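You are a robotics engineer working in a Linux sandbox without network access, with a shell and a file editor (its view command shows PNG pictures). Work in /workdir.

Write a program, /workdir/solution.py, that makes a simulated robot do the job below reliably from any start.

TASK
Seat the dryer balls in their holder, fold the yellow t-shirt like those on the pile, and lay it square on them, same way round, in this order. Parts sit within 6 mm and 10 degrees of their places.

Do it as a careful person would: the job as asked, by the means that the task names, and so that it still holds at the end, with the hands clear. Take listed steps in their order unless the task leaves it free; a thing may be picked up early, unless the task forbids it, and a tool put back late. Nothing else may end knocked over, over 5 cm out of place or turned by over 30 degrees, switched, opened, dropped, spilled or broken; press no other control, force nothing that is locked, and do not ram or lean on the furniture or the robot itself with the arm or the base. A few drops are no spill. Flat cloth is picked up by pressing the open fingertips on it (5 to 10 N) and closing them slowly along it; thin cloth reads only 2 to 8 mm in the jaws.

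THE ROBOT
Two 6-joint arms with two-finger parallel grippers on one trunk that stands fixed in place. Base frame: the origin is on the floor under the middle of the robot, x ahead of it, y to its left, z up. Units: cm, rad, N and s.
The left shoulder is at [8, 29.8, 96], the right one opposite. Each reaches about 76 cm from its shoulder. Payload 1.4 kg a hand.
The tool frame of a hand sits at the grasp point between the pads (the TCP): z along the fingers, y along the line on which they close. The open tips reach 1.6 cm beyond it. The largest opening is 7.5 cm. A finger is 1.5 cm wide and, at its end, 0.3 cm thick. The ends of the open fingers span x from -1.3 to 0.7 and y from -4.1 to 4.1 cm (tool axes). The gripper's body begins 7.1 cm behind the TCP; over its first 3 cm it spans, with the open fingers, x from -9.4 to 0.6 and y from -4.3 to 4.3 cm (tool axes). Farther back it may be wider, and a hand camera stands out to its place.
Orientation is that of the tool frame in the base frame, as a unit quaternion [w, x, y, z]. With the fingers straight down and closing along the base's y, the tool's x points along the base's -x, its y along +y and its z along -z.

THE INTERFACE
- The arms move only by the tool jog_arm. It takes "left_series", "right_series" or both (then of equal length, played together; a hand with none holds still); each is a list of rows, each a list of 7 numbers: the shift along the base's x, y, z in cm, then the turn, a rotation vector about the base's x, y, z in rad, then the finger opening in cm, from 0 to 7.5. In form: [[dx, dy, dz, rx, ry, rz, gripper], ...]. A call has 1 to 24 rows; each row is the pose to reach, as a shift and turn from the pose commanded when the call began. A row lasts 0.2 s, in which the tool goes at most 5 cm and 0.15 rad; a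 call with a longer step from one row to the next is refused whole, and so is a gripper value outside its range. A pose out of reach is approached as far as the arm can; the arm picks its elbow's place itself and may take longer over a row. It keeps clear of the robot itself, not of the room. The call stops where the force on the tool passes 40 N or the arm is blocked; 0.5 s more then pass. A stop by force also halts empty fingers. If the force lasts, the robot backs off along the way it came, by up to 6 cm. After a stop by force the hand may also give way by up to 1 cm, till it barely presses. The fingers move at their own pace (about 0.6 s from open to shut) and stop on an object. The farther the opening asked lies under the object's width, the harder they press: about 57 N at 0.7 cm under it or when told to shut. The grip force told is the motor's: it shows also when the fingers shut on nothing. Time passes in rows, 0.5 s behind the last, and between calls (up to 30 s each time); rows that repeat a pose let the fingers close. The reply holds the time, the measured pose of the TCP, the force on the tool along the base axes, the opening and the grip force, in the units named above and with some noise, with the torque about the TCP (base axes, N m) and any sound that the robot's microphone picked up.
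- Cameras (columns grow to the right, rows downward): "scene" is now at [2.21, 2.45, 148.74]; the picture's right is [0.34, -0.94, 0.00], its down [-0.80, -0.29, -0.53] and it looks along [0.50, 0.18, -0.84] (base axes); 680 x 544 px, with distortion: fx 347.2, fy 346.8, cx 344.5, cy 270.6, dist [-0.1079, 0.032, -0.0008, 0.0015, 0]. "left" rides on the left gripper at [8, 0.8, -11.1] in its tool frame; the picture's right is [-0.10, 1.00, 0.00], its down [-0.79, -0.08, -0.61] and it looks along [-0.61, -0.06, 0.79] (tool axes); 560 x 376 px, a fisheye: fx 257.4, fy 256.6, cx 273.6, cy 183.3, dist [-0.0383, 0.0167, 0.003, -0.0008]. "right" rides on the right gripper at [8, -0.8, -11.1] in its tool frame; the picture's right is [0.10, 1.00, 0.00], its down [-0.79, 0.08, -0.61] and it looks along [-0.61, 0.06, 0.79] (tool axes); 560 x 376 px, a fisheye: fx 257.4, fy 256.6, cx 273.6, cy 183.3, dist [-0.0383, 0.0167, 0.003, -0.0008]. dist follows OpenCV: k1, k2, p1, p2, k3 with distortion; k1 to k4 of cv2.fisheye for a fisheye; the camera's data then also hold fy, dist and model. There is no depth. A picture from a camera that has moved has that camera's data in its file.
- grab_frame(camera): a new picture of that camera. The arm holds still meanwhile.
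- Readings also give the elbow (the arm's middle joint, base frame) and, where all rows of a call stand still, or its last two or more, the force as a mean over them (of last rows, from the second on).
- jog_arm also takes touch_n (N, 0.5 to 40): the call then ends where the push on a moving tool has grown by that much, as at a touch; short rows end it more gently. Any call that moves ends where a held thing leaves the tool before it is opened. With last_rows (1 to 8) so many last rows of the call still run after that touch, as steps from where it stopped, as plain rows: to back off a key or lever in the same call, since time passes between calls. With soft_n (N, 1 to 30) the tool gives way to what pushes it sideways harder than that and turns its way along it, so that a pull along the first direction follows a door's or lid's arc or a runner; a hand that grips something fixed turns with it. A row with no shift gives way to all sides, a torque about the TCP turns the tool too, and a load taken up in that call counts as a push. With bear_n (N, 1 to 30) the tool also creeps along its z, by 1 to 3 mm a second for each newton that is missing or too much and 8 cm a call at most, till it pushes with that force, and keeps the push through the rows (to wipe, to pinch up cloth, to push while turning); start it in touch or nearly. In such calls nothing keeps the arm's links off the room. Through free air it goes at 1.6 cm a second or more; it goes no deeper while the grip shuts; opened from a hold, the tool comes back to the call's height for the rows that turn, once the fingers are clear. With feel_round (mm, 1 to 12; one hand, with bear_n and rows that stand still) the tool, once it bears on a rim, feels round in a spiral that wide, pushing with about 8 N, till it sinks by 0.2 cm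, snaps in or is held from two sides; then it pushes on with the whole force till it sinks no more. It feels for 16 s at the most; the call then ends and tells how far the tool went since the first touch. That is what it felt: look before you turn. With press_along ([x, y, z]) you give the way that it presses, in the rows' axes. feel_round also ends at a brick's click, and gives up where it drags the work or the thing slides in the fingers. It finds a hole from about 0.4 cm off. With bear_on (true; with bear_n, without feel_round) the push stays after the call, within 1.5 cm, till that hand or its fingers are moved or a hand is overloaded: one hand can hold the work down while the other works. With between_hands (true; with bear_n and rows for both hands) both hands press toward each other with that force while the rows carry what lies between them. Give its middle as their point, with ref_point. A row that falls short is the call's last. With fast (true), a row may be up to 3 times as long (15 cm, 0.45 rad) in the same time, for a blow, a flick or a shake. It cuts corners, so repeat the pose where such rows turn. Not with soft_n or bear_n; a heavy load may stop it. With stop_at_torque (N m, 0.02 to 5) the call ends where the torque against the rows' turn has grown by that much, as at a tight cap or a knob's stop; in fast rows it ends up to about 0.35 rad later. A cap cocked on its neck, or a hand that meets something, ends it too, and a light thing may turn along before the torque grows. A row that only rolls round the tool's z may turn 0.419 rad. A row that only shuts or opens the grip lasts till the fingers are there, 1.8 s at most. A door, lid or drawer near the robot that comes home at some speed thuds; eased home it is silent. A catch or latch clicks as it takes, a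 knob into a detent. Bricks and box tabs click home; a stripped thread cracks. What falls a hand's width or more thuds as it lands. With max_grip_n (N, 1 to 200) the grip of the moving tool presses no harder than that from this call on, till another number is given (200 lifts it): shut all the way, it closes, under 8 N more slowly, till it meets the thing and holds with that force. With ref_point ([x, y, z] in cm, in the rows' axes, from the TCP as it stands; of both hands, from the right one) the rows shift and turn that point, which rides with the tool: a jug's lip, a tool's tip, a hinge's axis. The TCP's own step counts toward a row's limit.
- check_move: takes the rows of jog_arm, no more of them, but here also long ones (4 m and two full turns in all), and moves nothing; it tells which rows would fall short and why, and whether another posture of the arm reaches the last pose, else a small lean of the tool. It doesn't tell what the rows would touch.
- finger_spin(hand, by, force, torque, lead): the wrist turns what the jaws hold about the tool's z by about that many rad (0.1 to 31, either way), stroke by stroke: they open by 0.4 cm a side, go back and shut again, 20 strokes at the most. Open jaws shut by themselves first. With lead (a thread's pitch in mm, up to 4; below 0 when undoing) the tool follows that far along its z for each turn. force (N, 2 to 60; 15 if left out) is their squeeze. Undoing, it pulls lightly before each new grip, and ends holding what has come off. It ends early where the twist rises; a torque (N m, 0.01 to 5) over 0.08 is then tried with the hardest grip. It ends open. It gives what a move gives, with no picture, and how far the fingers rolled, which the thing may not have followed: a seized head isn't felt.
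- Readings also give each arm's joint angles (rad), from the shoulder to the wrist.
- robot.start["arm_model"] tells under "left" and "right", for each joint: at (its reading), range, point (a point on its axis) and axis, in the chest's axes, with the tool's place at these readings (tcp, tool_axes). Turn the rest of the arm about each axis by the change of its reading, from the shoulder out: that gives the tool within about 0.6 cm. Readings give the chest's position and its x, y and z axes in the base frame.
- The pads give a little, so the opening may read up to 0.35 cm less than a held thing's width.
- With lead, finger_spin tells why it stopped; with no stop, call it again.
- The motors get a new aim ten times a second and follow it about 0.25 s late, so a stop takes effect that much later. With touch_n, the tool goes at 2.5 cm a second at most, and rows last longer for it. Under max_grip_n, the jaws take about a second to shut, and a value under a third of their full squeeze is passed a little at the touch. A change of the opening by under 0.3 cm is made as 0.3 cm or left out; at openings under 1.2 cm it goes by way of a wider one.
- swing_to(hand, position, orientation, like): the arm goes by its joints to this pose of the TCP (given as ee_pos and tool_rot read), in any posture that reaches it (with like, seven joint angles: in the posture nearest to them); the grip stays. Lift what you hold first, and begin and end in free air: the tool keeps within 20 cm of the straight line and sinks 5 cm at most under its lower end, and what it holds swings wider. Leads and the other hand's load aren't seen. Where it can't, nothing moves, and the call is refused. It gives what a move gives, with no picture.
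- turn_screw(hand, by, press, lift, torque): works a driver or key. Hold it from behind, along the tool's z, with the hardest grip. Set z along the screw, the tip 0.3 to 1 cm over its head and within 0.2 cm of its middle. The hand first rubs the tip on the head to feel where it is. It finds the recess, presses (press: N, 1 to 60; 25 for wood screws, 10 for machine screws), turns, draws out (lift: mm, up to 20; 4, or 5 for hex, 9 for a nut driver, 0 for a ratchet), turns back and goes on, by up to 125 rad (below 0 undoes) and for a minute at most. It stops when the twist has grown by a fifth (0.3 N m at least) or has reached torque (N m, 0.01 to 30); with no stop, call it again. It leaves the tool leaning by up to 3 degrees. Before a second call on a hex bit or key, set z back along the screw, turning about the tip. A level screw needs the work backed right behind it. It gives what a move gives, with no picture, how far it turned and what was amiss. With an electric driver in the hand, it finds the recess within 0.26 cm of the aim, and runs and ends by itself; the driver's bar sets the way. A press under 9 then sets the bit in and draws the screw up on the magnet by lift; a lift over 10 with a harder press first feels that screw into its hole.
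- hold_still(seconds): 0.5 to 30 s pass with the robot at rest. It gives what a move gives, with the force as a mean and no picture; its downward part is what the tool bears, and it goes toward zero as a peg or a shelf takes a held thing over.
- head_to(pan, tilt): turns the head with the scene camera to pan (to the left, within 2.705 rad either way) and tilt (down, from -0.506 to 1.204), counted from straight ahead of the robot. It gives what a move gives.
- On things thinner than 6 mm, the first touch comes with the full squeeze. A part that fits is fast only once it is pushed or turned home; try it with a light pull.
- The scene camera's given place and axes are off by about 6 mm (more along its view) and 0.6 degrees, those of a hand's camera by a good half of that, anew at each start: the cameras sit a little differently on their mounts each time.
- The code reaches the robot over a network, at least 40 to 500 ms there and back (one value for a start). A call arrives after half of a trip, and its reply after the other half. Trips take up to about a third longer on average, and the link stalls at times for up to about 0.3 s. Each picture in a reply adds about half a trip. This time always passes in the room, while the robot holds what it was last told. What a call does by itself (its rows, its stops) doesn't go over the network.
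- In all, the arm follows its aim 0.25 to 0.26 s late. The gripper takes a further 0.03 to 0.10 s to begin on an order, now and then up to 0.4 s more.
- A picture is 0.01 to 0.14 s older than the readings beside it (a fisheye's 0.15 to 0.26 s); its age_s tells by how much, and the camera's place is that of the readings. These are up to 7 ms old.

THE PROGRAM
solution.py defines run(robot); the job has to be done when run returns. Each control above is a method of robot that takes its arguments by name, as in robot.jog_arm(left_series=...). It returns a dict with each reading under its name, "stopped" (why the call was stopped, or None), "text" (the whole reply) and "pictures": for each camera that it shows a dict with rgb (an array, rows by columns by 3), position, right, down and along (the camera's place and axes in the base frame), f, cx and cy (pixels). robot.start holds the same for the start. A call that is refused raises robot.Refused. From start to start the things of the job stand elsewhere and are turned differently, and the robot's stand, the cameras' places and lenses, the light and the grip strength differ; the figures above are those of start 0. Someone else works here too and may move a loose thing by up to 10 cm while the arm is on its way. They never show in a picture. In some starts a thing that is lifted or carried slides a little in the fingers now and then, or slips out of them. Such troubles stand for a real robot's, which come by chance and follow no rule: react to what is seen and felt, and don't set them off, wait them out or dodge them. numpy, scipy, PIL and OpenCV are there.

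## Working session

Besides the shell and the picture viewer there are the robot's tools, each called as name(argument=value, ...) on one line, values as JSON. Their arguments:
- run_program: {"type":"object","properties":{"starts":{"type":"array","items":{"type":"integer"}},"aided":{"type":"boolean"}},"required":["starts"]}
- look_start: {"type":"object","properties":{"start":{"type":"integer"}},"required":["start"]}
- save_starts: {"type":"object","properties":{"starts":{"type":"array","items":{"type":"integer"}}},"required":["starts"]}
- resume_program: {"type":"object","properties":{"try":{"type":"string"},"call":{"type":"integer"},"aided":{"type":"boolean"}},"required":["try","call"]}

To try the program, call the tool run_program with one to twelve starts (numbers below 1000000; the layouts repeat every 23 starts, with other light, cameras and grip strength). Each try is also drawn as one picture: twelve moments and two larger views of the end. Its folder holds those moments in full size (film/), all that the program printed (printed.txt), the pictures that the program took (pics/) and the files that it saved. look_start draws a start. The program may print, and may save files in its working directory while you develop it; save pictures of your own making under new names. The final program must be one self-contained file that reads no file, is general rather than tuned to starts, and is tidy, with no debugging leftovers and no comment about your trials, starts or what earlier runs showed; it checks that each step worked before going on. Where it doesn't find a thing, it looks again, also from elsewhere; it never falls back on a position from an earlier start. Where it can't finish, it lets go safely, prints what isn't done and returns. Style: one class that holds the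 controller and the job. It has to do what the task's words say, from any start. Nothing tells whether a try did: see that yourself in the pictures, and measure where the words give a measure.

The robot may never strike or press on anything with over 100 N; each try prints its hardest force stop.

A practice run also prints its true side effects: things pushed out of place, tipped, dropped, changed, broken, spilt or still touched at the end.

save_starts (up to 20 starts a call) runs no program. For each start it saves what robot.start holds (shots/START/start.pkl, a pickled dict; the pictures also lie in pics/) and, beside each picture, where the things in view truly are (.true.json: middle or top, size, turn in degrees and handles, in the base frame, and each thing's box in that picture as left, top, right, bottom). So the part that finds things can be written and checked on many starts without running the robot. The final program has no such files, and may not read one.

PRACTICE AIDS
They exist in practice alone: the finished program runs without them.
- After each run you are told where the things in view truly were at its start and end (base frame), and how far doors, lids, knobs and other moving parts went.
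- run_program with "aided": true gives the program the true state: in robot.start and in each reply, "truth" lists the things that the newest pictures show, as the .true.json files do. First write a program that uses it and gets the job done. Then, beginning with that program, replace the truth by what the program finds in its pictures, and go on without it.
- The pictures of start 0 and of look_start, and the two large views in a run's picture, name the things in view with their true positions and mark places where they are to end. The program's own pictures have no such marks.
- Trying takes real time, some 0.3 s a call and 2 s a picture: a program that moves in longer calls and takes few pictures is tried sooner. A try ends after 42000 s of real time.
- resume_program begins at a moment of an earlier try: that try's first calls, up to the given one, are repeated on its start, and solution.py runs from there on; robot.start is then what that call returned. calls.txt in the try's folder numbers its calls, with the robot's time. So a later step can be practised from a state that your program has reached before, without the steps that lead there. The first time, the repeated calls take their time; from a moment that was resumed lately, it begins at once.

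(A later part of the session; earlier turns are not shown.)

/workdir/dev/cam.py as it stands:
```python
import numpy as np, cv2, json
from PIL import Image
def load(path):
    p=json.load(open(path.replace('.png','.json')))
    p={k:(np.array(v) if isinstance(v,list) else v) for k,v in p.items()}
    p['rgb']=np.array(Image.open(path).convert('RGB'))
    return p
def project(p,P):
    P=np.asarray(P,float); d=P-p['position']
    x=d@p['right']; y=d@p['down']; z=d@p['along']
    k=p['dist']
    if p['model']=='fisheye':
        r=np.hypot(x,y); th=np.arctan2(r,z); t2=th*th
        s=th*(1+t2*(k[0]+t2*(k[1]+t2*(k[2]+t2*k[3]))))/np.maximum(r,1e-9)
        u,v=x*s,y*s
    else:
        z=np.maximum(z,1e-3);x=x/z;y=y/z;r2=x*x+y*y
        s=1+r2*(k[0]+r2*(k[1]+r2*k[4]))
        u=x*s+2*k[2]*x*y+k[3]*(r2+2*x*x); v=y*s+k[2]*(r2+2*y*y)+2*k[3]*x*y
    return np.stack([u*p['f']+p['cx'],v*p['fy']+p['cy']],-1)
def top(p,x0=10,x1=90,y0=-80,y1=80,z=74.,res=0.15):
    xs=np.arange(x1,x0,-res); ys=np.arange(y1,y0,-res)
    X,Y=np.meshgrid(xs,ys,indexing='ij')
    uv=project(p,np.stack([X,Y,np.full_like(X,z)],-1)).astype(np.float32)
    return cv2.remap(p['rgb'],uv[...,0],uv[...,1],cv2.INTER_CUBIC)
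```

```bash
cd /workdir; sed -n '/def fold_in_half/,$p' src_v2/d_job.py; grep -n -B1 -A22 'def towing_path' src_v2/*.py; grep -n 'DRAWBAR\|PIVOT' src_v2/*.py
```

```text
    def fold_in_half(self, frame):
        """Lifts the strip by its shoulders, draws it nearer if need be, and lays them over on the hem."""
        spots = self.shoulder_spots(frame)
        nearest = min(spot[0] for spot in spots.values())
        if nearest < self.edge + 2.7:
            return self.push_strip(frame, self.edge + 4 - nearest)
        grips = {hand: self.in_frame(frame, spot) for hand, spot in spots.items()}
        middle = np.mean(list(grips.values()), axis=0)
        reach = max(distance(hand, frame.origin + (0, 6.7 * SIDE[hand])) for hand in HANDS)
        pull = np.clip(1.1 * (reach - 63), 0, max(0, min(nearest - 22, frame.origin[0] - self.edge - 22)))
        routes = {}
        for hand, (start, b) in grips.items():
            end = pull + frame.length - start - OVERLAP
            centre, radius = (start + pull + end) / 2, (start + pull - end) / 2
            route = [(start, b, 0), (start + min(pull, 1.5) - 0.5, b, 4), (start + pull - 2.2, b, 8)]
            route += [(centre + radius * toward(t)[0], b - middle[1], 0.8 + 0.85 * radius * toward(t)[1])
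                      for t in (60, 90, 120, 150)] + [(end, b - middle[1], 2.6)]
            routes[hand] = [at(placed(point[:2], frame.origin, frame.yaw), TABLE + point[2]) for point in route]
        note('HALF', frame.length, 'pull', pull, grips)  #DBG
        poses = self.grasp(routes, {'left': -80, 'right': 80}, lean=25)
        if poses is None:
            return None
        if self.draw(poses, 0, 2, 3.5):
            a, b = self.yellow_in(frame)
            hem = np.percentile(a[abs(b) < 5], 0.5) - 0.15
            corners = np.percentile(b[a < hem + 4], (1, 99))
            note('  hem', hem - pull, corners)  #DBG
            offset = np.clip((hem - pull, corners.mean()), -3, 3)
            self.draw(poses, 2, None, 3.5, placed(offset, 0, frame.yaw))
        return self.release(HANDS, {hand: (2, 0) for hand in HANDS})

    def fold_shirt(self):
        self.choose_lane()
        self.fold_sides(self.spread_shirt())
        for _ in range(5):
            self.fold_in_half(self.strip_frame())
            self.look_at_shirt(TABLE + 0.8)
            if self.packet_frame(0).length < 26:
                return
        raise RuntimeError('the t-shirt does not fold in half')

    # ------------------------------------------------------------------ the pile

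    def drag_onto_pile(self, packet):
        """Lifts the folded shirt by a corner of its fold and draws it onto the pile."""
        pile = self.pile
        spot = self.inside(placed((-packet.length / 2, -packet.width / 2), packet.origin, packet.yaw), 1.1)
        goal = placed(self.in_frame(packet, spot), pile.centre, pile.yaw)
        back, first, turn = unit(pile.centre - goal), heading(spot - packet.origin), wrap(pile.yaw - packet.yaw)
        points, headings, gone = towing_path(
            spot, first, goal + 11 * back, first + turn,
            lambda p: (distance('right', p) < 73) & (p[:, 0] < self.edge + TABLE_DEPTH - 7))
        points[:, 0] = np.minimum(points[:, 0], self.edge + TABLE_DEPTH - 5)
        route = [at(spot, TABLE), *level(points, TABLE + np.interp(gone, [0, 6, 14], [8, 14, 18]))]
        route += [at(goal + k * back, PILE_TOP + z) for k, z in ((7.5, 10), (4.5, 6), (1.5, 2.8), (1.1, 1.6))]
        turns = [about_z(angle - first) for angle in (first, *headings)] + [about_z(turn)] * 4
        shape = self.shirt_edge(packet)
        note('DRAG', spot, goal, 'turn', turn)  #DBG
        poses = self.grasp({'right': route}, {'right': wrap(first + 90)}, turns, width=4)
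        if poses is None:
            return False
        for k in (-7, -6, -5, -4, -2):  #DBG
            self.draw(poses, 0, k, 2.5); self.look(); poses = {'right': poses['right'][k:]}  #DBG
        held, moved = self.draw(poses, 0, -1, 2.5), np.zeros(2)
        for _ in range(4):
            if not held:
                break
            seen = self.fit_on_pile(shape)
            off, askew = seen.centre - pile.centre, np.radians(wrap(seen.yaw - pile.yaw))
            short, aside = off @ back, 0.8 * PIVOT * askew - 0.5 * off @ perp(back)
            note('  watch', placed(off, 0, -pile.yaw), np.degrees(askew), seen.score, 'short', short, 'aside', aside)  #DBG
            if short < 0.5 and abs(aside) < 0.6:
                break
            moved += np.clip(aside, -2, 2) * perp(back) - np.clip(short, 0, 2.5) * back
            held = self.draw(poses, -2, -1, 1.5, moved)
        held = held and self.draw(poses, -1, None, 1.5, moved)
        self.release(['right'])
        return held

    def stack_shirt(self):
        for _ in range(3):
            self.survey()
            self.shirt = self.search(lambda: self.find_shirt(TABLE + 1.2), 'the folded t-shirt')
            if self.drag_onto_pile(self.packet_frame(0)):
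                break
        self.park(*HANDS)
        self.look_at_shirt(PILE_TOP + 1.2)
        packet = self.packet_frame(self.pile.yaw)
        note('RESULT', placed(packet.origin - self.pile.centre, 0, -self.pile.yaw), packet.yaw - self.pile.yaw, packet.length, packet.width)  #DBG

    # ------------------------------------------------------------------ the whole job

    def let_go(self):
        """Sets down what the hands still hold and takes them away."""
        for hand in HANDS:
            if self.holds_ball(hand):
                place = vec(self.edge + 8, 15 * SIDE[hand], BALL_Z + 0.1)
                rot = orient(azimuth(hand, place))
                self.move({hand: self.travel(hand, at(place, 86), rot)})
                self.set_ball_down(hand, place, rot)
        self.move({hand: [(None, None, 6.5)] * 3 for hand in HANDS})
        self.park(*HANDS)

    def run(self):
        steps = [('seat the dryer balls', self.seat_balls), ('fold the t-shirt', self.fold_shirt),
                 ('lay it on the pile', self.stack_shirt)]
        self.now = self.robot.head_to(pan=0.0, tilt=HEAD_TILT)
        steps = trial(self, steps)  #DBG
        for done, (_, step) in enumerate(steps):
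            try:
                step()
            except (RuntimeError, self.robot.Refused) as trouble:
                self.let_go()
                print(f'Not done: {", ".join(name for name, _ in steps[done:])}; {trouble}.')
                note('FAILED', trouble)  #DBG
                return
        print('Done.')


def trial(job, steps): return steps  #DBG
def run(robot):
    LaundryJob(robot).run()
src_v2/a_head.py-225-
src_v2/a_head.py:226:def towing_path(start, first, goal, last, allowed):
src_v2/a_head.py-227-    """Points and headings for a hand that tows a thing, turning it from heading first to last.
src_v2/a_head.py-228-
src_v2/a_head.py-229-    The thing's tail follows a curve, as wide as the points that are allowed to the hand permit.
src_v2/a_head.py-230-    """
src_v2/a_head.py-231-    t = np.linspace(0, 1, 400)[:, None]
src_v2/a_head.py-232-    begin, end = start - DRAWBAR * toward(first), goal - DRAWBAR * toward(last)
src_v2/a_head.py-233-    for bend in np.array([0.4, 0.32, 0.24, 0.17, 0.1, 0.05]) * norm(end - begin):
src_v2/a_head.py-234-        tail = ((1 - t) ** 3 * begin + 3 * t * (1 - t) ** 2 * (begin + 0.2 * norm(end - begin) * toward(first))
src_v2/a_head.py-235-                + 3 * t * t * (1 - t) * (end - bend * toward(last)) + t ** 3 * end)
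src_v2/a_head.py-236-        ahead = unit(np.gradient(tail, axis=0))
src_v2/a_head.py-237-        points = tail + DRAWBAR * ahead
src_v2/a_head.py-238-        if allowed(points).all():
src_v2/a_head.py-239-            break
src_v2/a_head.py-240-    gone = np.r_[0, np.cumsum(norm(np.diff(points, axis=0)))]
src_v2/a_head.py-241-    picks = np.searchsorted(gone, np.linspace(0, gone[-1] - 1e-6, 11))
src_v2/a_head.py-242-    note('  tow bend', bend, 'ok', allowed(points).all(), 'len', gone[-1], 'max x', points[:, 0].max(), 'r', distance('right', points).max())  #DBG
src_v2/a_head.py-243-    return points[picks], heading(ahead[picks].T), gone[picks]
src_v2/a_head.py-244-
src_v2/a_head.py:39:DRAWBAR = 13.0  # from the hand to where a half-lifted folded shirt drags
src_v2/a_head.py:41:PIVOT = 18.0  # from the hand to the point about which it swings a folded shirt that lies
src_v2/a_head.py:232:    begin, end = start - DRAWBAR * toward(first), goal - DRAWBAR * toward(last)
src_v2/a_head.py:237:        points = tail + DRAWBAR * ahead
src_v2/d_job.py:373:            short, aside = off @ back, 0.8 * PIVOT * askew - 0.5 * off @ perp(back)
```

```bash
cd /workdir; ls dev dev/sim; cat dev/k1.py; cat dev/m4.py; cat dev/lanes.py; cat dev/probe6.py | head -80
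```

```text
dev:
__pycache__
base.py
big.py
cam.py
core.py
data.py
e1.py
e10.py
e11.py
e12.py
e13.py
e14.py
e15.py
e16.py
e17.py
e2.py
e3.py
e4.py
e5.py
e6.py
e7.py
e8.py
e9.py
ed.py
f1.py
k1.py
lanes.py
layouts.py
lib.py
log.sh
m4.py
mock.py
mock2.py
mockall.sh
pinches.py
probe.py
probe2.py
probe3.py
probe4.py
probe5.py
probe6.py
roll.py
shadow.py
sheet.py
sim
stage.py
t1.py
t2.py
t3.py
t4.py
t5.py
tops.py
tv.py

dev/sim:
cal1.py
cal2.py
cloth.py
common.py
x1.py
x2.py
x3.py
x4.py
x5.py
x6.py
x7.py
x8.py
y1.py
y2.py
y3.py
y4.py
z1.py
z2.py
z3.py
z4.py
import sys,itertools,numpy as np
exec(open('/workdir/src/a_head.py').read().split('np.set_print')[0]+open('/workdir/src/a_head.py').read().split('flush=True)  #DBG')[1])
np.set_printoptions(precision=1,suppress=True,linewidth=170)
RAD=np.array([4,4,4,5.1,6.8,4,2,5.5])
def st(hand,tips):
    out=[]
    az=azimuth(hand,tips[0])
    for sw,t in itertools.product(range(-45,46,15),(0,10,20,28,36,43,50)):
        f=orient(az+sw,t)
        if posture(hand,tips[0],f)[0]<0.04 or trunk_gap(tips[0],f)<1: continue
        rots=[f]+[within_reach(hand,p,f) for p in tips[1:]]
        if any(r is None for r in rots): continue
        out.append((sw,t,np.array([posture(hand,p,r)[1] for p,r in zip(tips,rots)]),min(trunk_gap(p,r) for p,r in zip(tips,rots))))
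    return out
def best(tips,tmax=43):
    S=[[s for s in st(h,tips[h]) if s[1]<=tmax] for h in HANDS]; r=[]
    for a,b in itertools.product(*S):
        g=(norm(a[2][:,:,None]-b[2][:,None])-RAD[:,None]-RAD).min()
        r.append((a[1]+b[1]+0.3*(abs(a[0])+abs(b[0]))+30*max(0,2.5-g),g,a[:2],b[:2]))
    return min(r) if r else None
def txt(r): return '        --            ' if r is None else f'g{r[1]:4.1f} L{r[2][0]:3d}/{r[2][1]:2d} R{r[3][0]:3d}/{r[3][1]:2d} '
if __name__=='__main__':
  for hem,lane,th in [(56,0,0),(60,0,0),(64,0,0),(67,0,0),(60,-8,0),(64,-8,0),(60,-15,0),(60,-4,20),(64,-4,20)]:
    for side in (1,-1):
        P=lambda a,b,z:at(placed((a-18,-side*b),vec(hem-18,lane),180+th),TABLE+z)
        far=[P(1,12.6,0),P(1,9,4),P(1,5.5,1.5)]; row=f'hem{hem} lane{lane:3d} th{th:2d} side{side:2d} '
        for cross_far in (0,1):
            for (a,b,e) in ((26.5,20,0),(31,16,0.5),(32.5,13,3.5)):
                near=[P(a,b,0),P(a,(b+e)/2,0.8+0.45*(b-e)),P(a,e,2)]
                fh='left' if (side==1)!=bool(cross_far) else 'right'
                row+=txt(best({fh:far,OTHER[fh]:near}))+'|'
            row+='|'
        print(row,flush=True)
import sys; T=sys.argv[1]; sys.argv=sys.argv[:1]
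exec(open('/workdir/dev/mock2.py').read())
g={}; exec(open('/workdir/solution.py').read(),g); m=Mock(16,g); j=m.job=g['LaundryJob'](m)
j.survey(); j.choose_lane(); m.tag='hang_by_hem'; j.hem,j.lane=66.3,-3.3; j.look_at_shirt()
if T=='side':
    for s in g['HANDS']: j.fold_side(j.body_frame(g['HANDS']),s)
else:
    m.tag='fold_sideright'; j.look_at_shirt(); j.fold_in_half(j.axis_frame()); j.hem=64; j.look_at_shirt(); j.fold_in_half(j.axis_frame())
print(m.n['t'])
import sys; sys.argv=sys.argv[:1]
exec(open('/workdir/dev/mock2.py').read())
for st in range(23):
    g={}; exec(open('/workdir/solution.py').read(),g); g['note']=lambda *a:None
    m=Mock(st,g); j=m.job=g['LaundryJob'](m); j.survey(); j.choose_lane()
    x,y=j.obstacles[:,:2].T; hs=j.obstacles[:,2]>78.5
    print(st,'edge %.1f hem %.1f lane %d'%(j.edge,j.hem,j.lane),'holder',j.holder.centre.round(),round(j.holder.yaw),'ymin %.0f'%y[hs].min(),'pile',j.pile.centre.round(),round(j.pile.yaw),'ymax %.0f'%y[~hs].max())
exec(open('/workdir/dev/probe4.py').read().split("def fit(S)")[0])
# elbow..joint4 line with a lift that fades, then tool points
def model(X,v):
    T,M,j4,u,uu,l,ll,n,el,p,pp=X; fo=j4-el
    P=[el+fo*k+uu*v[0]*(1-k) for k in (0,0.25,0.5,0.75,1)]+[T+M@np.array(q) for q in ([-4.5,0,v[1]],[-3,0,-10],[8,0,-12],[0,0,-3])]
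    P=np.stack(P,2); R=v[2:]
    return (np.linalg.norm(P[:,0,:,None]-P[:,1,None],axis=-1)-R[:,None]-R).min((1,2))
for h0 in (0,4):
    v0=np.array([h0,-19.5,7,6,5.5,5.2,5.1,6.8,4.5,2.5,3.6])
    f=lambda v:np.r_[model(FB,v),np.minimum(model(FF,v),0),np.maximum(model(FC,v),0),1.0*(v-v0),30*(v[0]-h0)]
    v=least_squares(f,v0,loss='soft_l1',f_scale=.8,max_nfev=40).x
    print(v,np.percentile(model(FB,v),[1,5,25,50,75,95,99]),np.percentile(model(FF,v),[0,1,5]))
```

```bash
cd /workdir; cat dev/sim/z3.py dev/sim/z4.py dev/sim/common.py; wc -l dev/sim/cloth.py; ls runs | tr '\n' ' '
```

```text
from common import *
HARD=[dict(Lg=0.9,mu=0.1,muc=1.0),dict(Lg=0.9,mu=0.2,muc=1.0),dict(Lg=1.3,mu=0.1,muc=1.0),dict(Lg=1.3,mu=0.15,muc=0.6,th=0.5),dict(Lg=1.1,mu=0.3,muc=0.5)]
def hard(e,seed=0): return Cloth(**HARD[e],seed=seed).flat(O,0)
def side(c,s,g=(27.5,20.5),end=-2,da=(0,0.5,1.5,2.5,3),z=(3,5,5,4,2.2),pr=None,ang=90,ln=0,sp=16,over=0):
    a,b=near(c,g[0],g[1]*s); b*=s
    if pr: press(c,'p',(pr[0],pr[1]*s),90,4.5)
    c.pinch({'c':((a,s*b),ang)})
    bs=b+(end-over-b)*np.array([0.1,0.4,0.75,1,1]); bs[-1]=end
    c.move({'c':[((a+d,s*q,h),lean(ln*t,180)) for d,q,h,t in zip(da,bs,z,(0.15,0.5,0.8,1,1))]},sp)
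    return c.release()
def show(c,kw):
    w=c.widths(O,0); return [c.draw((18,-3),text=' '.join(f'{k}{v}' for k,v in kw.items()).replace(', ',',')+f'\n{w[0]}\nhem{c.x[abs(c.x[:,1])<4,0].min():.1f} R{w[1][0]:.1f} {w[1][3]:.1f}',S=190,D=48)]
def f(e,kw): return show(side(hard(e),1,**kw),kw)
def table(V,f=f,n=5):
    R=par(f,[(e,v) for v in V for e in range(n)]); sheet([sum(R[e::n],[]) for e in range(n)])
if __name__=='__main__':
    table([dict(),dict(z=(2,3,3,3,2.2)),dict(z=(4,7,7,6,2.2)),dict(da=(0,0,0,3,3)),dict(da=(1,2,3,3,3)),dict(sp=23),dict(pr=(8,-8)),dict(pr=(16,-10))])
from z3 import *
def two(c,s,g=(26.3,19.3),end=-1,hb=11.9,he=5.0,hang=90,hl=0,h=0.65,hh=0.8,taut=0.5,hz=1.5,late=0):
    a,b=near(c,g[0],g[1]*s); b*=s; a2,b2=1.4,hb
    c.pinch({'c':((a,s*b),0),'h':((a2,s*b2),hang)},3.2); ts=(35,80,130)
    C=[(a,s*q,z) for q,z in arc(b,end,ts,h)+[(end,2.3)]]
    H=[((a2-taut,s*q,z),lean(hl*t,90*s)) for (q,z),t in zip(arc(b2,he,ts,hh)+[(he,hz)],(0.2,0.5,0.8,1))]
    if late: C=C+[C[-1]]*late; H=[(a2,s*b2,0.3)]*late+H
    c.move({'c':C,'h':H},15); return c.release()
def f2(e,kw):
    return show((two if 'hb' in kw else side)(hard(e),1,**kw),kw)
if __name__=='__main__':
    table([dict(pr=(3,-1),da=(0,0,0,4,4),z=(3,5,6,6,2.2)),dict(pr=(3,-1),da=(0,0,0,6,5),z=(3,5,6,6,2.2),end=-1),dict(pr=(10,-1),da=(0,0,0,6,5),z=(3,5,6,6,2.2),end=-1),
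      dict(hb=11.9),dict(hb=12.5,hang=0,he=4.5),dict(hb=12.5,hang=0,he=4.5,late=2),dict(hb=11.9,hl=-15),dict(hb=11.9,g=(30,16),end=2)],f2)
from cloth import *
ENS=[dict(Lg=1.1,mu=0.15,k=5e5),dict(Lg=1.1,mu=0.3,k=2e5),dict(Lg=1.5,mu=0.15,k=2e5),dict(Lg=1.5,mu=0.3,k=5e5)]
O=np.zeros(2)
def new(e,seed=0): return Cloth(**ENS[e],seed=seed).flat(O,0)
def pts(c): return np.r_[c.x,c.x[c.E].mean(1),c.x[c.T].mean(1)][:,:2]
def rect(c):
    im=np.zeros((600,600),np.uint8); m=c.x[:,:2].mean(0)
    for t in np.round((c.x[c.T][:,:,:2]-m)*10+300).astype(np.int32): cv2.fillConvexPoly(im,t,1)
    ct=max(cv2.findContours(im,0,1)[0],key=len); P=(ct[:,0]-300)/10+m
    return P,im.sum()/100
def packet(c,yaw=0):
    P,area=rect(c); loc=lambda y:P@np.array([toward(y),toward(y+90)]).T
    y=min(yaw+np.arange(-44,45.),key=lambda y:np.ptp(loc(y),axis=0).prod()); l=loc(y); L,W=np.ptp(l,axis=0)
    return (l.min(0)+l.max(0))/2@np.array([toward(y),toward(y+90)]),y,L,W,area/L/W
def ptext(c,yaw=0):
    m,y,L,W,f=packet(c,yaw); return f'L{L:.1f} W{W:.1f} fill{f:.2f} y{y:.0f} z{c.x[:,2].max():.1f}'
def near(c,a,b): return c.x[np.linalg.norm(c.P-(a,b),axis=1).argmin(),:2].astype(float)
def arc(b0,b1,ts,h=0.9,z0=0.8): 
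    mid,r=(b0+b1)/2,(b0-b1)/2; return [(mid+r*toward(t)[0],z0+h*abs(r)*toward(t)[1]) for t in ts]
def wtext(c): 
    w=c.widths(O,0); return f'{w[0]}\n{w[1]}'
import pickle
def cached(name,fn):
    p=f'/tmp/sim_{name}.pkl'
    if not os.path.exists(p): pickle.dump(fn(),open(p,'wb'))
    return pickle.load(open(p,'rb'))
def strip(e,hem=6.3,end=0.3,ln=35):
    c=new(e)
    for s in (1,-1):
        a,b=near(c,26.5,20*s); b*=s; a2,b2=near(c,1,12.6*s); b2*=s; c.pinch({'c':((a,s*b),90),'h':((a2,s*b2),0)})
        ts=(35,80,130)
        c.move({'c':[(a,s*q,z) for q,z in arc(b,end,ts)+[(end,2.3)]],'h':[((a2-0.5,s*q,z),lean(ln*t,90*s)) for (q,z),t in zip(arc(b2,hem,ts)+[(hem,1.5)],(0.2,0.5,0.8,1))]},16); c.release()
    return c
def half(c,kind,inb=2.0,ang=0,taut=0.6,over=2.0,ln=0,width=3.2,hz=2.6):
    P=pts(c); top=P[:,0].max(); hem=P[abs(P[:,1])<4,0].min(); sp={}
    for s in (1,-1):
        if kind=='hem': b=(s*P[abs(P[:,0]-hem-3)<1,1]).max()-inb; a=P[abs(P[:,1]-s*b)<0.5,0].min()+1.1
        else: b=(s*P[abs(P[:,0]-top+6)<1,1]).max()-inb; a=P[abs(P[:,1]-s*b)<0.5,0].max()-1.0
        sp[s]=(a,s*b)
    c.pinch({s:(sp[s],ang*s) for s in sp},width); paths={}
    for s,(a,b) in sp.items():
        end=top-over-1.1 if kind=='hem' else hem+top-a-over
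        paths[s]=[((q,b+s*taut,z),lean(ln*t,180 if kind=='hem' else 0)) for (q,z),t in zip(arc(a,end,(20,45,70,95,120,150),0.85)+[(end,hz)],(0,0.2,0.4,0.6,0.8,1,1))]
    c.move(paths,17); return c.release()
def go(f,*a): return f(*a)
def pack(e): return cached(f'pack{e}',lambda:half(cached(f'strip{e}',lambda:strip(e)),'hem',2.2,0,ln=-40,over=1.5))
def inside(c,p,d):
    P,_=rect(c); G=p+np.stack(np.meshgrid(*[np.arange(-7,7,0.2)]*2),-1).reshape(-1,2); ct=(P*100).astype(np.float32)
    ok=np.array([cv2.pointPolygonTest(ct,(float(a*100),float(b*100)),True) for a,b in G])>d*100; G=G[ok]; return G[np.linalg.norm(G-p,axis=1).argmin()]
def R2(a): return np.array([toward(a),toward(a+90)])
def score(c):
    m,y,L,W,f=packet(c,c.pile[1]); d=(m-c.pile[0])@R2(c.pile[1]).T; return f'{ptext(c,c.pile[1])}\noff{d}'
def rot(c,ang,to):
    m=packet(c)[0]; c.x[:,:2]=(c.x[:,:2]-m)@R2(ang)+to; c.v*=0; c.key=c.key[:0]; return c
def shp(e): return rot(cached(f'shq{e}',lambda:half(cached(f'stripn{e}',lambda:strip(e,5.3,-1.5)),'sh',2,0,ln=40)),180,(0,0))
def hd(u): return np.degrees(np.arctan2(u[1],u[0]))
def un(u): return u/np.linalg.norm(u)
def stripn(e): return cached(f'stripn{e}',lambda:strip(e,5.3,-1.5))
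def shoulders(c,b=6.0,d=1.0,ang=0,taut=0.6,fw=25,inw=28,hk=0.85,hz=2.6,width=3.2,over=2.0,pull=0,sp=17,tug=0):
    P=pts(c); top=P[:,0].max(); hem=P[abs(P[:,1])<4,0].min(); q=P[abs(P[:,0]-top+6)<1,1]; mid=(q.max()+q.min())/2
    S={s:(P[abs(P[:,1]-mid-s*b)<0.5,0].max()-d,mid+s*b) for s in ((1,-1) if b else (0,))}
    c.pinch({s:(S[s],ang*s) for s in S},width); paths={}
    for s,(a,y) in S.items():
        end=hem+pull+top-a-over; R=lambda t:lean(fw*t,180)*lean(inw*abs(s),-90*s)
        paths[s]=[((a+pull*0.2-0.5,y+s*taut,4),R(0)),((a+pull-2.2,y+s*taut,8),R(0))]
        paths[s]+=[((q,y+s*taut,z),R(t)) for (q,z),t in zip(arc(a+pull,end,(60,90,120,150),hk)+[(end-tug,hz)],(0,0.2,0.5,0.8,1))]
    c.move(paths,sp); return c.release()
def press(c,k,xy,ang,gap=7.5):
    u=np.array([*toward(ang),0]); w=np.array([-u[1],u[0],0]); tip=np.array([*xy,0.]); d=c.x-tip
    i=np.where((abs(abs(d@u)-gap/2)<0.7)&(abs(d@w)<0.9))[0]; l1=d[i].copy(); l1[:,2]=np.minimum(l1[:,2],0.2+0.45*l1[:,2])
    c.held[k]=dict(i=i,l0=d[i],l1=l1,k=0,tip=tip,rot=Rot.identity()); return c.run(0.6)
165 dev/sim/cloth.py
002_start1 004_start7 005_start7 006_start0 006_start1 006_start10 006_start11 006_start12 006_start2 006_start3 006_start4 006_start5 006_start6 006_start8 006_start9 007_start103 007_start11 007_start126 007_start34 007_start57 007_start80 008_start103 008_start11 008_start126 008_start34 008_start57 008_start80 009_start30 009_start36 009_start37 009_start38 009_start39 009_start40 009_start41 009_start42 009_start43 009_start44 009_start45 010_start57 011_start57 012_start11 013_start103 013_start11 013_start126 013_start34 013_start57 013_start80 014_start108 014_start131 014_start16 014_start39 014_start62 014_start85 015_start108 015_start131 015_start16 015_start39 015_start62 015_start85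 016_start108 016_start131 016_start16 016_start39 016_start62 016_start85 017_start85 018_start85 019_start85 020_start85 021_start85 022_start85 023_start85 024_start85 025_start232 025_start233 025_start237 025_start240 025_start246 025_start249 026_start85 027_start85 028_start85 029_start85 030_start253 030_start254 030_start255 030_start257 030_start258 030_start261 030_start262 030_start263 030_start265 030_start268 030_start269 030_start273 031_start0 031_start1 031_start10 031_start11 031_start2 031_start3 031_start4 031_start5 031_start6 031_start7 031_start8 031_start9 032_start2 032_start3 032_start4 033_start276 033_start280 033_start282 033_start284 033_start285 033_start286 033_start288 033_start289 033_start290 033_start292 033_start295 033_start297 034_start85 035_start85 036_start85 037_start85 038_start85 039_start0 039_start1 039_start2 039_start3 039_start4 039_start5 039_start6 039_start7 
```

```bash
cd /workdir; cat dev/ed.py; cat dev/mock2.py; cat dev/mockall.sh; cat dev/t4.py; cat dev/log.sh
```

```text
def sub(f,a,b):
    f='/workdir/src/'+f; s=open(f).read(); assert s.count(a)==1,(f,a,s.count(a)); open(f,'w').write(s.replace(a,b))
def between(f,a,b,new):
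    f='/workdir/src/'+f; s=open(f).read(); i=s.index(a); j=s.index(b,i+1); open(f,'w').write(s[:i]+new+s[j:])
"""kinematic stand-in: mock2.py layouts..."""
import pickle,numpy as np,sys,os,builtins,time
sys.path.insert(0,'/workdir/dev')
from data import data
from cam import load
from scipy.spatial.transform import Rotation as Rot
D=data()
class Refused(Exception): pass
def turned(path,c,c1,a=0):
    p=load('/workdir/runs/'+path+'_scene.png'); R=Rot.from_euler('z',a,degrees=True)
    p['position']=R.apply(p['position']-[*c,0])+[*c1,0]
    for k in('right','down','along'): p[k]=R.apply(p[k])
    return p
class Mock:
    Refused=Refused
    def __init__(s,st,g):
        s.start=pickle.load(open(f'/workdir/shots/{st}/start.pkl','rb')); s.n={k:v for k,v in s.start.items()}; s.g=g; s.st=st; s.tag=''; s.cmd={h:np.array(s.n[h+'_ee_pos']) for h in('left','right')}
    def check_move(s,**kw): return {'text':'every row is in reach'}
    def jog_arm(s,**kw):
        n=dict(s.n); g=s.g
        for h in('left','right'):
            rows=kw.get(h+'_series')
            if not rows: continue
            assert len(rows)<=24
            p=s.cmd[h];q=n[h+'_tool_rot'];R=Rot.from_quat([*q[1:],q[0]]); pr=np.zeros(7); bad=[]; low=[]
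            for r in np.array(rows):
                assert np.linalg.norm(r[:3]-pr[:3])<=5 and (Rot.from_rotvec(r[3:6])*Rot.from_rotvec(pr[3:6]).inv()).magnitude()<=.15 and 0<=r[6]<=7.5,(r,pr,s.tag)
                pr=r; Q=Rot.from_rotvec(r[3:6])*R; tip=p+r[:3]+Q.apply(g['TIP']); m=g['posture'](h,tip,Q)
                if g['trunk_gap'](tip,Q)<0.5: bad.append((np.round(tip),round(g['trunk_gap'](tip,Q),1),'TRUNK'))
                if m[0]<0.0: bad.append((np.round(tip),round(m[0],2)))
                t=tip.copy(); t[2]=max(t[2],74.3); low.append(s.job.headroom(t,Q))
            if bad: print('  UNREACH',s.tag,h,len(bad),min(bad,key=lambda b:b[1]))
            if min(low)<0.8: print('  LOW',s.tag,h,round(min(low),1))
            q=Q.as_quat(); s.cmd[h]=p+pr[:3]; n[h+'_ee_pos']=list(p+pr[:3]+[0,0,max(0,74.3-tip[2])]); n[h+'_tool_rot']=[q[3],*q[:3]]; n[h+'_opening']=4.6 if pr[6]==4.0 and s.tag=='balls' else max(pr[6],.3); N=len(rows)
        n['t']=round(n['t']+N*.2+.7,1); n['stopped']=None; s.n=n; return n
    def head_to(s,**kw): return s.n
    def grab_frame(s,camera):
        P=dict(s.start['pictures']); j=s.job; t=s.tag; to=(j.hem,j.lane)
        P['scene']={'turn_heap':lambda:turned('016_start85/pics/042',(44,-4),(j.front+12,j.lane)),
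          'shake_out_heap':lambda:turned('016_start85/pics/054',(63,0),(j.front+32,j.lane)),'hang_by_sleeves':lambda:turned('030_start255/pics/200',(56.4,-11),(max(j.edge-.5,26)+21.5,j.lane)),
          'hang_by_hem':lambda:turned('018_start85/pics/078',(66.2,-3.3),to),'fold_sideleft':lambda:turned('018_start85/pics/094',(66.2,-3.3),to),
          'fold_cornerleft':lambda:turned('018_start85/pics/094',(66.2,-3.3),to),'fold_sideright':lambda:turned('015_start85/pics/106',(66.5,-3.3),to),
          'fold_cornerright':lambda:turned('015_start85/pics/106',(66.5,-3.3),to),'fold_in_half':lambda:turned('030_start255/pics/271',(59.5,-13.5),(max(57,j.edge+23),j.lane)) if s.n['left_opening']>1 else turned('015_start85/pics/106',(66.5,-3.3),to),
          'carry_to_pile':lambda:turned('021_start85/pics/142',(47.6,-49.7),j.pile.centre,j.pile.yaw+25)}.get(t,lambda:D[s.st]['pics'][0])()
        return {'pictures':P}
for st in map(int,sys.argv[1:]):
    g={}; exec(open('/workdir/solution.py').read(),g)
    if not os.environ.get('V'): g['note']=lambda *a: print(' ',m.tag,*[round(float(x),1) if isinstance(x,float) else x for x in a]) if a[0] in('FAILED','PUSH','  NO STANCE','LANE','CORNER') or a[0]=='  stance' and a[-1]>45 else None
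    print('==',st); m=Mock(st,g); J=g['LaundryJob']; j=m.job=J(m)
    for name in 'turn_heap shake_out_heap hang_by_sleeves hang_by_hem fold_side fold_in_half carry_to_pile'.split():
        def w(*a,f=getattr(j,name),name=name,**k):
            m.tag=name+(a[1] if name in('fold_side',) else ''); r=f(*a,**k)
            if name=='shake_out_heap': m.tag=name
            return r
        setattr(j,name,w)
    def balls():
        j.survey(); m.tag='balls'; j.ball_in_view=lambda p,place: place; j.holder_in_view=lambda p: j.holder; B=j.find_loose_balls()
        for k,b in enumerate(B):
            j.find_loose_balls=lambda:[b]
            j.fetch_ball(); j.seat_ball(k); j.park('left','right')
        m.tag=''; j.survey=lambda:(j.park('left','right'),j.look())
    j.seat_balls=balls; t=time.time()
    j.run(); print(m.n['t'],'cpu',round(time.time()-t))
cd /workdir; python3 build.py; (python3 dev/mock2.py 0 1 2 3 4 5 6 7 8 9 10 11 > /tmp/m1 2>&1 &  python3 dev/mock2.py 12 13 14 15 16 17 18 19 20 21 22 > /tmp/m2 2>&1; wait); cat /tmp/m1 /tmp/m2 | sed 's/np.float64//g; s/array//g; s/  */ /g' | cut -c1-150 | grep -v -E '^Done|cpu' | tr '\n' ';' | sed 's/==/\n/g'
def trial(job, steps):
    job.shift = {'left': vec(0.0, -0.3), 'right': vec(1.4, 0.7)}
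    job.survey(); job.choose_lane(); job.look_at_shirt()
    job.fold_sides()
    for _ in range(2):
        job.fold_in_half(job.axis_frame())
        job.look_at_shirt(TABLE + 0.8)
        if job.packet_frame(0).length < 26: break
    return []
#!/bin/bash
# log.sh run pattern
for d in /workdir/runs/$1*; do echo "== $(basename $d)"; sed 's/np.float64//g; s/array//g; s/  */ /g' $d/log.txt | grep -E "$2" | cut -c1-${W:-170}; done
```

```bash
cd /workdir; sed -n '/def choose_lane/,/def fold_in_half/p' src_v2/d_job.py; cat dev/stage.py dev/sheet.py
```

```text
    def choose_lane(self):
        """Where the shirt is to lie, collar toward the robot: the y of its middle, the x of its hem."""
        self.hem = np.clip(self.edge + 38.5, 63, max(69, self.edge + 33.5))
        self.front = max(self.edge + 3.5, 28)
        x, y = self.obstacles[:, :2].T
        half = np.interp(self.hem - x, [-8, -2, 10, 16], [0, 17, 17, 23])
        lanes = np.arange(-20, 16.0)
        gaps = (abs(y - lanes[:, None]) - half).min(1)
        cost = 3 * np.maximum(0, 1.5 - gaps) + 0.3 * np.maximum(0, 5 - gaps) + 0.04 * lanes ** 2
        self.lane = lanes[cost.argmin()]
        note('LANE', self.lane, 'gap', gaps[cost.argmin()], 'hem', self.hem)  #DBG

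    def turn_heap(self):
        """Slides the heap into the lane, its sleeve to the left and its collar to the right."""
        goal = vec(self.front + 12, self.lane)
        for _ in range(3):
            centre = self.shirt.points.mean(0)
            turn = (235 - heading(self.heap_ends()[1] - centre) + 90) % 360 - 90
            note('HEAP', centre, 'turn', turn, 'goal', goal)  #DBG
            if abs(turn) < 25 and norm(centre - goal) < 7:
                return
            hand = min(HANDS, key=lambda h: max(distance(h, centre), distance(h, goal)))
            ends = [at(point + self.shift_of(hand), TABLE + 2.4) for point in (centre, goal)]
            turn = np.clip(1.15 * turn, -190, 190)
            yaw = (azimuth(hand, ends[0]) + azimuth(hand, ends[1]) - turn) / 2
            tilt = max(tilt_of(self.grip_rot(hand, end, y)) for end, y in zip(ends, (yaw, yaw + turn)))
            path = []
            for slid, turned in ((0, 0), (0.3, 0.1), (0.55, 0.35), (0.8, 0.65), (1, 1)):
                tip = ends[0] + slid * (ends[1] - ends[0])
                path.append(self.pose(hand, tip, leaning(tilt, azimuth(hand, tip)) * orient(yaw + turned * turn)))
            self.move({hand: self.travel(hand, ends[0] + 9 * UP, path[0][1], 7.5) + [(*path[0], 2.5)]})
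            self.move({hand: path[1:] + [self.pose(hand, ends[1] + 9 * UP, path[-1][1])]})
            self.park(hand)
            self.look_at_shirt(TABLE + 1)

    def lay_out(self, spots, half, profile, yaws, away, width=3.5):
        """Lifts the shirt by two spots and lays it down along a profile of (x, z) in the lane."""
        routes = {}
        for hand, spot in zip(HANDS, spots):
            y = self.lane + SIDE[hand] * half
            routes[hand] = [at(spot, TABLE), at(spot, TABLE + 10)] + [vec(x, y, z) for x, z in profile]
        note('LAY', spots, half)  #DBG
        poses = self.grasp(routes, dict(zip(HANDS, yaws)), width=width, span=60)
        if poses is None:
            return False
        held = self.draw(poses, 0, None, 4.6)
        self.release(HANDS, {hand: (away[0], SIDE[hand] * away[1]) for hand in HANDS})
        return held

    def shake_out_heap(self):
        """Lifts the heap by its sleeve and collar, so that it falls open."""
        self.look_at_shirt(TABLE + 1)
        self.turn_heap()
        sleeve, collar = self.heap_ends()
        spots = [self.inside(sleeve, 1.2), collar + 2 * unit(self.shirt.points.mean(0) - collar)]
        near = self.front
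        far = min(near + 34, 67)
        profile = [(far - 7, 112), (far, 106), (0.44 * near + 0.56 * far, 86), (near, TABLE + 1.5)]
        return self.lay_out(spots, 9.5, profile, (30, 120), (-2, 2), width=4)

    def hang_by_sleeves(self, first):
        """Lifts the shirt by both sleeves and lays it down with the hem away from the robot."""
        outline = self.shirt.outline
        if first:
            beside = outline[norm(outline - self.outermost(outline, vec(-1.2, -1))) < 24]
            ends = [self.outermost(outline, vec(-1.2, 1)), self.outermost(beside, vec(0.3, -1))]
        else:
            ends = [self.outermost(outline, vec(-0.3, side)) for side in (1, -1)]
        near = self.front
        far = min(near + 29, 67)
        profile = [(far - 7, 107), (far, 102), (near + 16, 85), (near, TABLE + 1.3)]
        return self.lay_out([self.inside(end, 1.0) for end in ends], 19.5, profile, (-45, 45), (0, 2.5))

    def hang_by_hem(self, frame):
        """Lifts the shirt by the corners of its hem and draws it out flat, away from the robot."""
        outline = self.shirt.outline[self.in_frame(frame, self.shirt.outline)[:, 0] < 9]
        spots = [self.inside(self.outermost(outline, toward(frame.yaw + 180 + 45 * side), 0.2), 1.1)
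                 for side in (1, -1)]
        near = max(self.hem - 44, 20)
        profile = [(near + 2, 114), (near, 104 if near < self.edge - 2 else 110),
                   (self.hem - 30, 96), (self.hem - 14, 84), (self.hem - 1, TABLE + 1.3)]
        half = min(norm(spots[0] - spots[1]) / 2 + 0.2, SHIRT_WIDTH / 2 - 0.7)
        return self.lay_out(spots, half, profile, (-75, 75), (1.5, 0))

    def spread_shirt(self):
        """Brings the shirt from its heap to lying flat in the lane, and returns its frame."""
        last = None
        for _ in range(9):
            self.look_at_shirt()
            frame = self.shirt_frame()
            square_hem = frame.fill > 0.95 and abs(frame.width - SHIRT_WIDTH) < 2
            if square_hem and frame.length > SHIRT_LENGTH - 2.5 and self.shirt.area > 0.92 * SHIRT_AREA:
                if abs(frame.yaw - 180) < 12 and norm(frame.origin - (self.hem, self.lane)) < 6:
                    return frame
                self.hang_by_hem(frame)
            elif self.shirt.area < 0.4 * SHIRT_AREA:
                last = 'heap' if self.shake_out_heap() else None
            elif last == 'sleeves':
                last = 'hem' if self.hang_by_hem(frame) else last
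            else:
                last = 'sleeves' if self.hang_by_sleeves(first=last == 'heap') else last
        raise RuntimeError('the t-shirt does not come to lie flat')

    # ------------------------------------------------------------------ folding the shirt

    def side_edge(self, frame, hand, low, high):
        """How far the shirt reaches toward the hand's side between two distances from the hem."""
        a, b = self.in_frame(frame, self.shirt.points).T
        return (-SIDE[hand] * b[(a > low) & (a < high)]).max(initial=0)

    def aim_at_collar(self, frame):
        """Turns the frame about the middle of the hem till it points between the collar's two tips."""
        outline = self.in_frame(frame, self.shirt.outline)
        neck = sum(self.outermost(outline, vec(1, side), 0.3) for side in (0.25, -0.25)) / 2
        note('  neck', neck)  #DBG
        frame.yaw += np.clip(heading(neck), -4, 4)

    def follow(self, frame, hand, edges):
        """Looks again and moves the frame along with the hem and with the hand's side of the shirt."""
        self.look_at_shirt()
        a, b = self.in_frame(frame, self.shirt.points).T
        low, high = -SIDE[hand] * (self.side_marks(frame, hand) - edges)
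        turn = np.clip((high - low) / 14, -0.1, 0.1)
        slid = np.percentile(a[abs(b) < 5], 0.5) - 0.15, low - 4 * turn
        frame.origin = placed(slid, frame.origin, frame.yaw)
        frame.yaw += np.degrees(turn)
        note('  edges', [(a, round(float(self.side_edge(frame, 'left', a - 1, a + 1)), 1), round(float(self.side_edge(frame, 'right', a - 1, a + 1)), 1)) for a in (2, 6, 10, 18, 26, 31)], 'slid', np.array(slid), np.degrees(turn))  #DBG

    def side_marks(self, frame, hand):
        return vec(self.side_edge(frame, hand, 3, 5), self.side_edge(frame, hand, 17, 19))

    def fold_side(self, frame, hand):
        """Draws the sleeve over the back and steers it till that side's fold lies straight and true."""
        mirror = vec(1, -SIDE[hand])
        outline = self.in_frame(frame, self.shirt.outline) * mirror
        cuff = self.outermost(outline[outline[:, 0] > 16], vec(0, 1), 0.9)
        spot = self.inside(placed(cuff * mirror, frame.origin, frame.yaw), 0.9)
        a, b = self.in_frame(frame, spot) * mirror
        end = min(21.5 - b, 3)
        middle, radius = (b + end) / 2, (b - end) / 2
        route = [(a - t / 260, middle + radius * toward(t)[0], 0.8 + 0.9 * radius * toward(t)[1])
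                 for t in (35, 80, 130)] + [(a - 0.7, end, 2.6), (a - 0.7, end, 2)]
        route = [at(spot, TABLE)] + [at(placed(point[:2] * mirror, frame.origin, frame.yaw), TABLE + point[2])
                                     for point in np.array(route)]
        turns = [leaning(tilt, 0) for tilt in (0, 7, 21, 35, 42, 42)]
        note('SLEEVE', hand, a, b)  #DBG
        poses = self.grasp({hand: route}, {hand: frame.yaw - 180}, turns, span=15)
        if poses is None:
            return
        held, moved = self.draw(poses, 0, -1, 3.2), np.zeros(2)
        for _ in range(6):
            line = self.fold_line(frame, hand) if held else None
            if line is None or (line - FOLD_LINE < (0.5, 0.4)).all():
                break
            at_hem, at_sleeve = np.maximum(line - FOLD_LINE, 0)
            step = np.clip((0.55 * at_hem - 0.2 * at_sleeve, 0.3 * at_hem - 1.8 * at_sleeve), (0, -2), (1.5, 0))
            moved = np.clip(moved + step, -8, 5)
            held = self.draw(poses, -2, -1, 1.2, placed(moved * mirror, 0, frame.yaw))
        if held:
            self.draw(poses, -1, None, 1.2, placed(moved * mirror, 0, frame.yaw))
        note('  moved', moved)  #DBG
        self.release([hand], {hand: (0, -1.7 * SIDE[hand])})

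    def fold_sides(self, frame):
        """Folds both sides in, so that a straight strip is left."""
        self.aim_at_collar(frame)
        for hand, other in (HANDS, HANDS[::-1]):
            anchor = self.side_marks(frame, other)
            for _ in range(3):
                if self.side_edge(frame, hand, 18, 32) > FOLD_LINE[1] + 4:
                    self.fold_side(frame, hand)
                    self.follow(frame, other, anchor)
            if self.side_edge(frame, hand, 18, 32) > FOLD_LINE[1] + 4:
                raise RuntimeError('a sleeve of the t-shirt does not fold in')

    def strip_frame(self):
        frame = self.packet_frame(180)
        frame.origin = placed((-frame.length / 2, 0), frame.origin, frame.yaw)
        return frame

    def shoulder_spots(self, frame):
        """Where to pinch the strip beside its collar."""
        outline = self.in_frame(frame, self.shirt.outline)
        top = outline[abs(outline[:, 0] - frame.length + 8) < 3, 1]
        middle = (top.min() + top.max()) / 2
        return {hand: self.inside(placed((frame.length, middle - 8.2 * SIDE[hand]), frame.origin, frame.yaw), 1.3)
                for hand in HANDS}

    def push_strip(self, frame, way):
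        """Presses on the strip and slides it that far away from the table's edge."""
        middle = placed((frame.length / 2, 0), frame.origin, frame.yaw)
        hand = min(HANDS, key=lambda h: distance(h, middle))
        start = at(middle + self.shift_of(hand), TABLE)
        end = start + vec(way, 0, 0)
        rot = self.grip_rot(hand, end, 0)
        note('PUSH', hand, start, way, tilt_of(rot))  #DBG
        self.move({hand: self.travel(hand, start + 8 * UP, rot, 7.5) + [(start + 3.5 * UP, rot, None, 3)]})
        self.touch_down({hand: start + 0.5 * UP})
        depth = self.tip(hand)[2] - TABLE - 0.8 * np.interp(distance(hand, start), *PRESS_DEPTH)
        self.move({hand: [(start + depth * UP, None, None, 0.7), (end + depth * UP, None, None, 1),
                          (end + 3 * UP, None, None, 1.5), self.pose(hand, end + 8 * UP, rot)]})
        self.park(hand)

    def fold_in_half(self, frame):
"""stage.py cols run... : the parked-arm scene pictures (LOOKs) of the shirt, centred on the lane"""
import sys,glob,os,re
sys.path.insert(0,'/workdir/dev')
from cam import *
S=int(os.environ.get('S',220)); D=float(os.environ.get('D',66)); cols=int(sys.argv[1]); rows=[]
for a in sys.argv[2:]:
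    r,*f=a.split(':'); d=glob.glob(f'/workdir/runs/{r}*')[0]; log=open(d+'/log.txt').read()
    lane=float(re.search(r'LANE (\S+)',log)[1]); T=[float(t) for t in re.findall(r'LOOK (\S+)',log)]
    ps=sorted(glob.glob(d+'/pics/*_scene.png')); import json
    calls=[l for l in open(d+'/calls.txt')]
    # scene pictures that follow a LOOK time
    ts=[float(l.split()[1]) for l in calls if 'grab_frame' in l]
    ps=sorted(p for p in glob.glob(d+'/pics/*.png') if not os.path.basename(p).startswith('000')); ts=ts[len(ts)-len(ps):]
    ts,ps=zip(*[(t,p) for t,p in zip(ts,ps) if 'scene' in p])
    pick=sorted({min(range(len(ts)),key=lambda k:abs(ts[k]-t-0.3)+(9 if ts[k]<t-0.06 else 0)) for t in T})
    if f: pick=eval('pick['+f[0].replace('..',':')+']')
    ims=[]
    for k in pick[:cols]:
        im=top(load(ps[k]),x0=49-D/2,x1=49+D/2,y0=lane-D/2,y1=lane+D/2,res=D/S,z=74.5)[:S,:S].copy()
        cv2.putText(im,os.path.basename(d).replace('start','')+' '+os.path.basename(ps[k])[:3],(3,11),0,0.38,(255,0,0),1); ims.append(im)
    rows.append(np.hstack(ims+[ims[0]*0]*(cols-len(ims))))
Image.fromarray(np.vstack(rows)).save('/tmp/a.png')
"""sheet.py xc yc D cols run[:first] ... : all scene pictures of these runs"""
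import sys,glob,os,subprocess
args=[]
for a in sys.argv[5:]:
    r,*f=a.split(':'); r=os.path.basename(glob.glob(f'/workdir/runs/{r}*')[0]) if '_' not in r else r
    ns=[int(os.path.basename(p)[:3]) for p in sorted(glob.glob(f'/workdir/runs/{r}/pics/*_scene.png'))]
    if f: ns=eval('ns['+f[0].replace('..',':')+']')
    if ns: args.append(r+':'+','.join(map(str,ns)))
subprocess.run(['python3','/workdir/dev/big.py']+sys.argv[1:5]+args)
```

```bash
cd /workdir; cat dev/probe4.py | head -40; timeout 500 python3 dev/probe6.py
```

```text
import pickle,numpy as np
from scipy.optimize import least_squares
np.set_printoptions(precision=1,suppress=True,linewidth=170)
D=pickle.load(open('/tmp/pr.pkl','rb'))
B=[np.concatenate([a,b]) for a,b in zip(D['B'],D['S'])]; F=[x[::3] for x in D['F']]; C=D['C']
def frames(X):
    T,M,A=X
    j4=A[:,:,3]; fo=(A[:,:,3]-A[:,:,2])*4; w=A[:,:,4]
    u=fo/np.linalg.norm(fo,axis=-1)[...,None]
    l=w-j4; l/=np.linalg.norm(l,axis=-1)[...,None]
    n=np.cross([0,0,1.],fo); n/=np.linalg.norm(n,axis=-1)[...,None]
    el=j4-fo; sh=np.array([[6,30,96],[6,-30,96.]]); o=fo*[1,1,0]; o/=np.linalg.norm(o,axis=-1)[...,None]; p=el-sh-2*o; p/=np.linalg.norm(p,axis=-1)[...,None]
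    return T,M,j4,u,np.cross(u,n),l,np.cross(l,n),n,el,p,np.cross(p,n)
FB,FF,FC=map(frames,(B,F,C))
def pts(X,v,kinds):
    T,M,j4,u,uu,l,ll,n,el,p,pp=X; P=[];R=[]
    for k,(a,b,r) in zip(kinds,v.reshape(-1,3)):
        P.append(el+a*p+b*pp if k=='u' else j4+a*u+b*uu if k=='f' else j4+a*l+b*ll if k=='l' else T+M@np.array([a,0,b])); R.append(r)
    P=np.stack(P,2);R=np.array(R)
    return np.linalg.norm(P[:,0,:,None]-P[:,1,None],axis=-1)-R[:,None]-R
def fit(S):
    kinds=[s[0] for s in S]; v0=np.array([s[1:] for s in S],float).ravel()
    m=lambda X,v:pts(X,v,kinds).min((1,2))
    f=lambda v:np.r_[m(FB,v),np.minimum(m(FF,v),0),np.maximum(m(FC,v),0),0.1*(v-v0)]
    v=least_squares(f,v0,loss='soft_l1',f_scale=.4,max_nfev=40).x
    e=pts(FB,v,kinds);k=e.reshape(len(e),-1).argmin(1);n=len(kinds)
    print(list(zip(kinds,v.reshape(-1,3).round(1).tolist())))
    print(np.percentile(m(FB,v),[1,5,25,50,75,95,99]),np.percentile(m(FF,v),[0,1,5]),np.bincount(np.r_[k//n,k%n]),flush=True)
fit([('u',-18,0,5),('u',-9,0,5),('u',0,0,5),('f',-22,5,5),('f',-16,4,4.3),('f',-10,2.5,4.3),('f',-4.5,1,4.3),('f',0,0,4.7),('l',6.5,4,4.4),('h',-4.5,-22,5.1),('h',8,-12,2.5),('h',-1.3,-6,4.5),('h',-5,-13,4)])
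fit([('u',-18,0,5),('u',-9,0,5),('u',0,0,5),('f',-22,5,5),('f',-16,4,4.3),('f',-10,2.5,4.3),('f',-4.5,1,4.3),('f',0,0,4.7),('h',-4.5,-20,6.5),('h',8,-12,2.5),('h',-1.3,-6,4.5),('h',-5,-13,4)])
[  0.1 -17.5   8.2   5.9   4.4   5.6   1.5   6.8   5.   -0.9   3.9] [-2.5 -1.7 -0.6  0.   0.6  1.8  2.5] [-9.3 -6.3 -0.1]
[  4.  -18.9   9.8   5.3   5.1   5.3   1.6   7.    5.   -0.4   3.8] [-2.4 -1.7 -0.6  0.1  0.6  1.6  2.4] [-10.2  -5.9  -0.3]
```

```bash
cd /workdir; grep -n "T" dev/probe3.py | head -20
```

```text
7:    far=d['far']; P={far:(np.array(d['pf']),Rot.from_quat(d['rf'])),g['OTHER'][far]:(k,Rot.from_quat(d['rn']))}
11:        d=json.loads(l); ms=re.findall(r'\(row (\d+): ([^;]*); short by (\S+) cm',d['t']); T=np.array(d['T'])
13:            why['ok']+=1; F+= [both(d,t) for t in T[::3]]; continue
16:            if r>2: B.append(both(d,(T[r-2]+T[r-3])/2)); F+=[both(d,t) for t in T[:r-3:3]]
17:            elif r==2: C.append(both(d,T[0]))
37:for k,(T,M,A) in D.items():
40:    print(k,len(T),np.percentile(e.min((1,2)),[1,5,25,50,75,95,99]).round(1),np.bincount(np.r_[kk//n,kk%n]))
```

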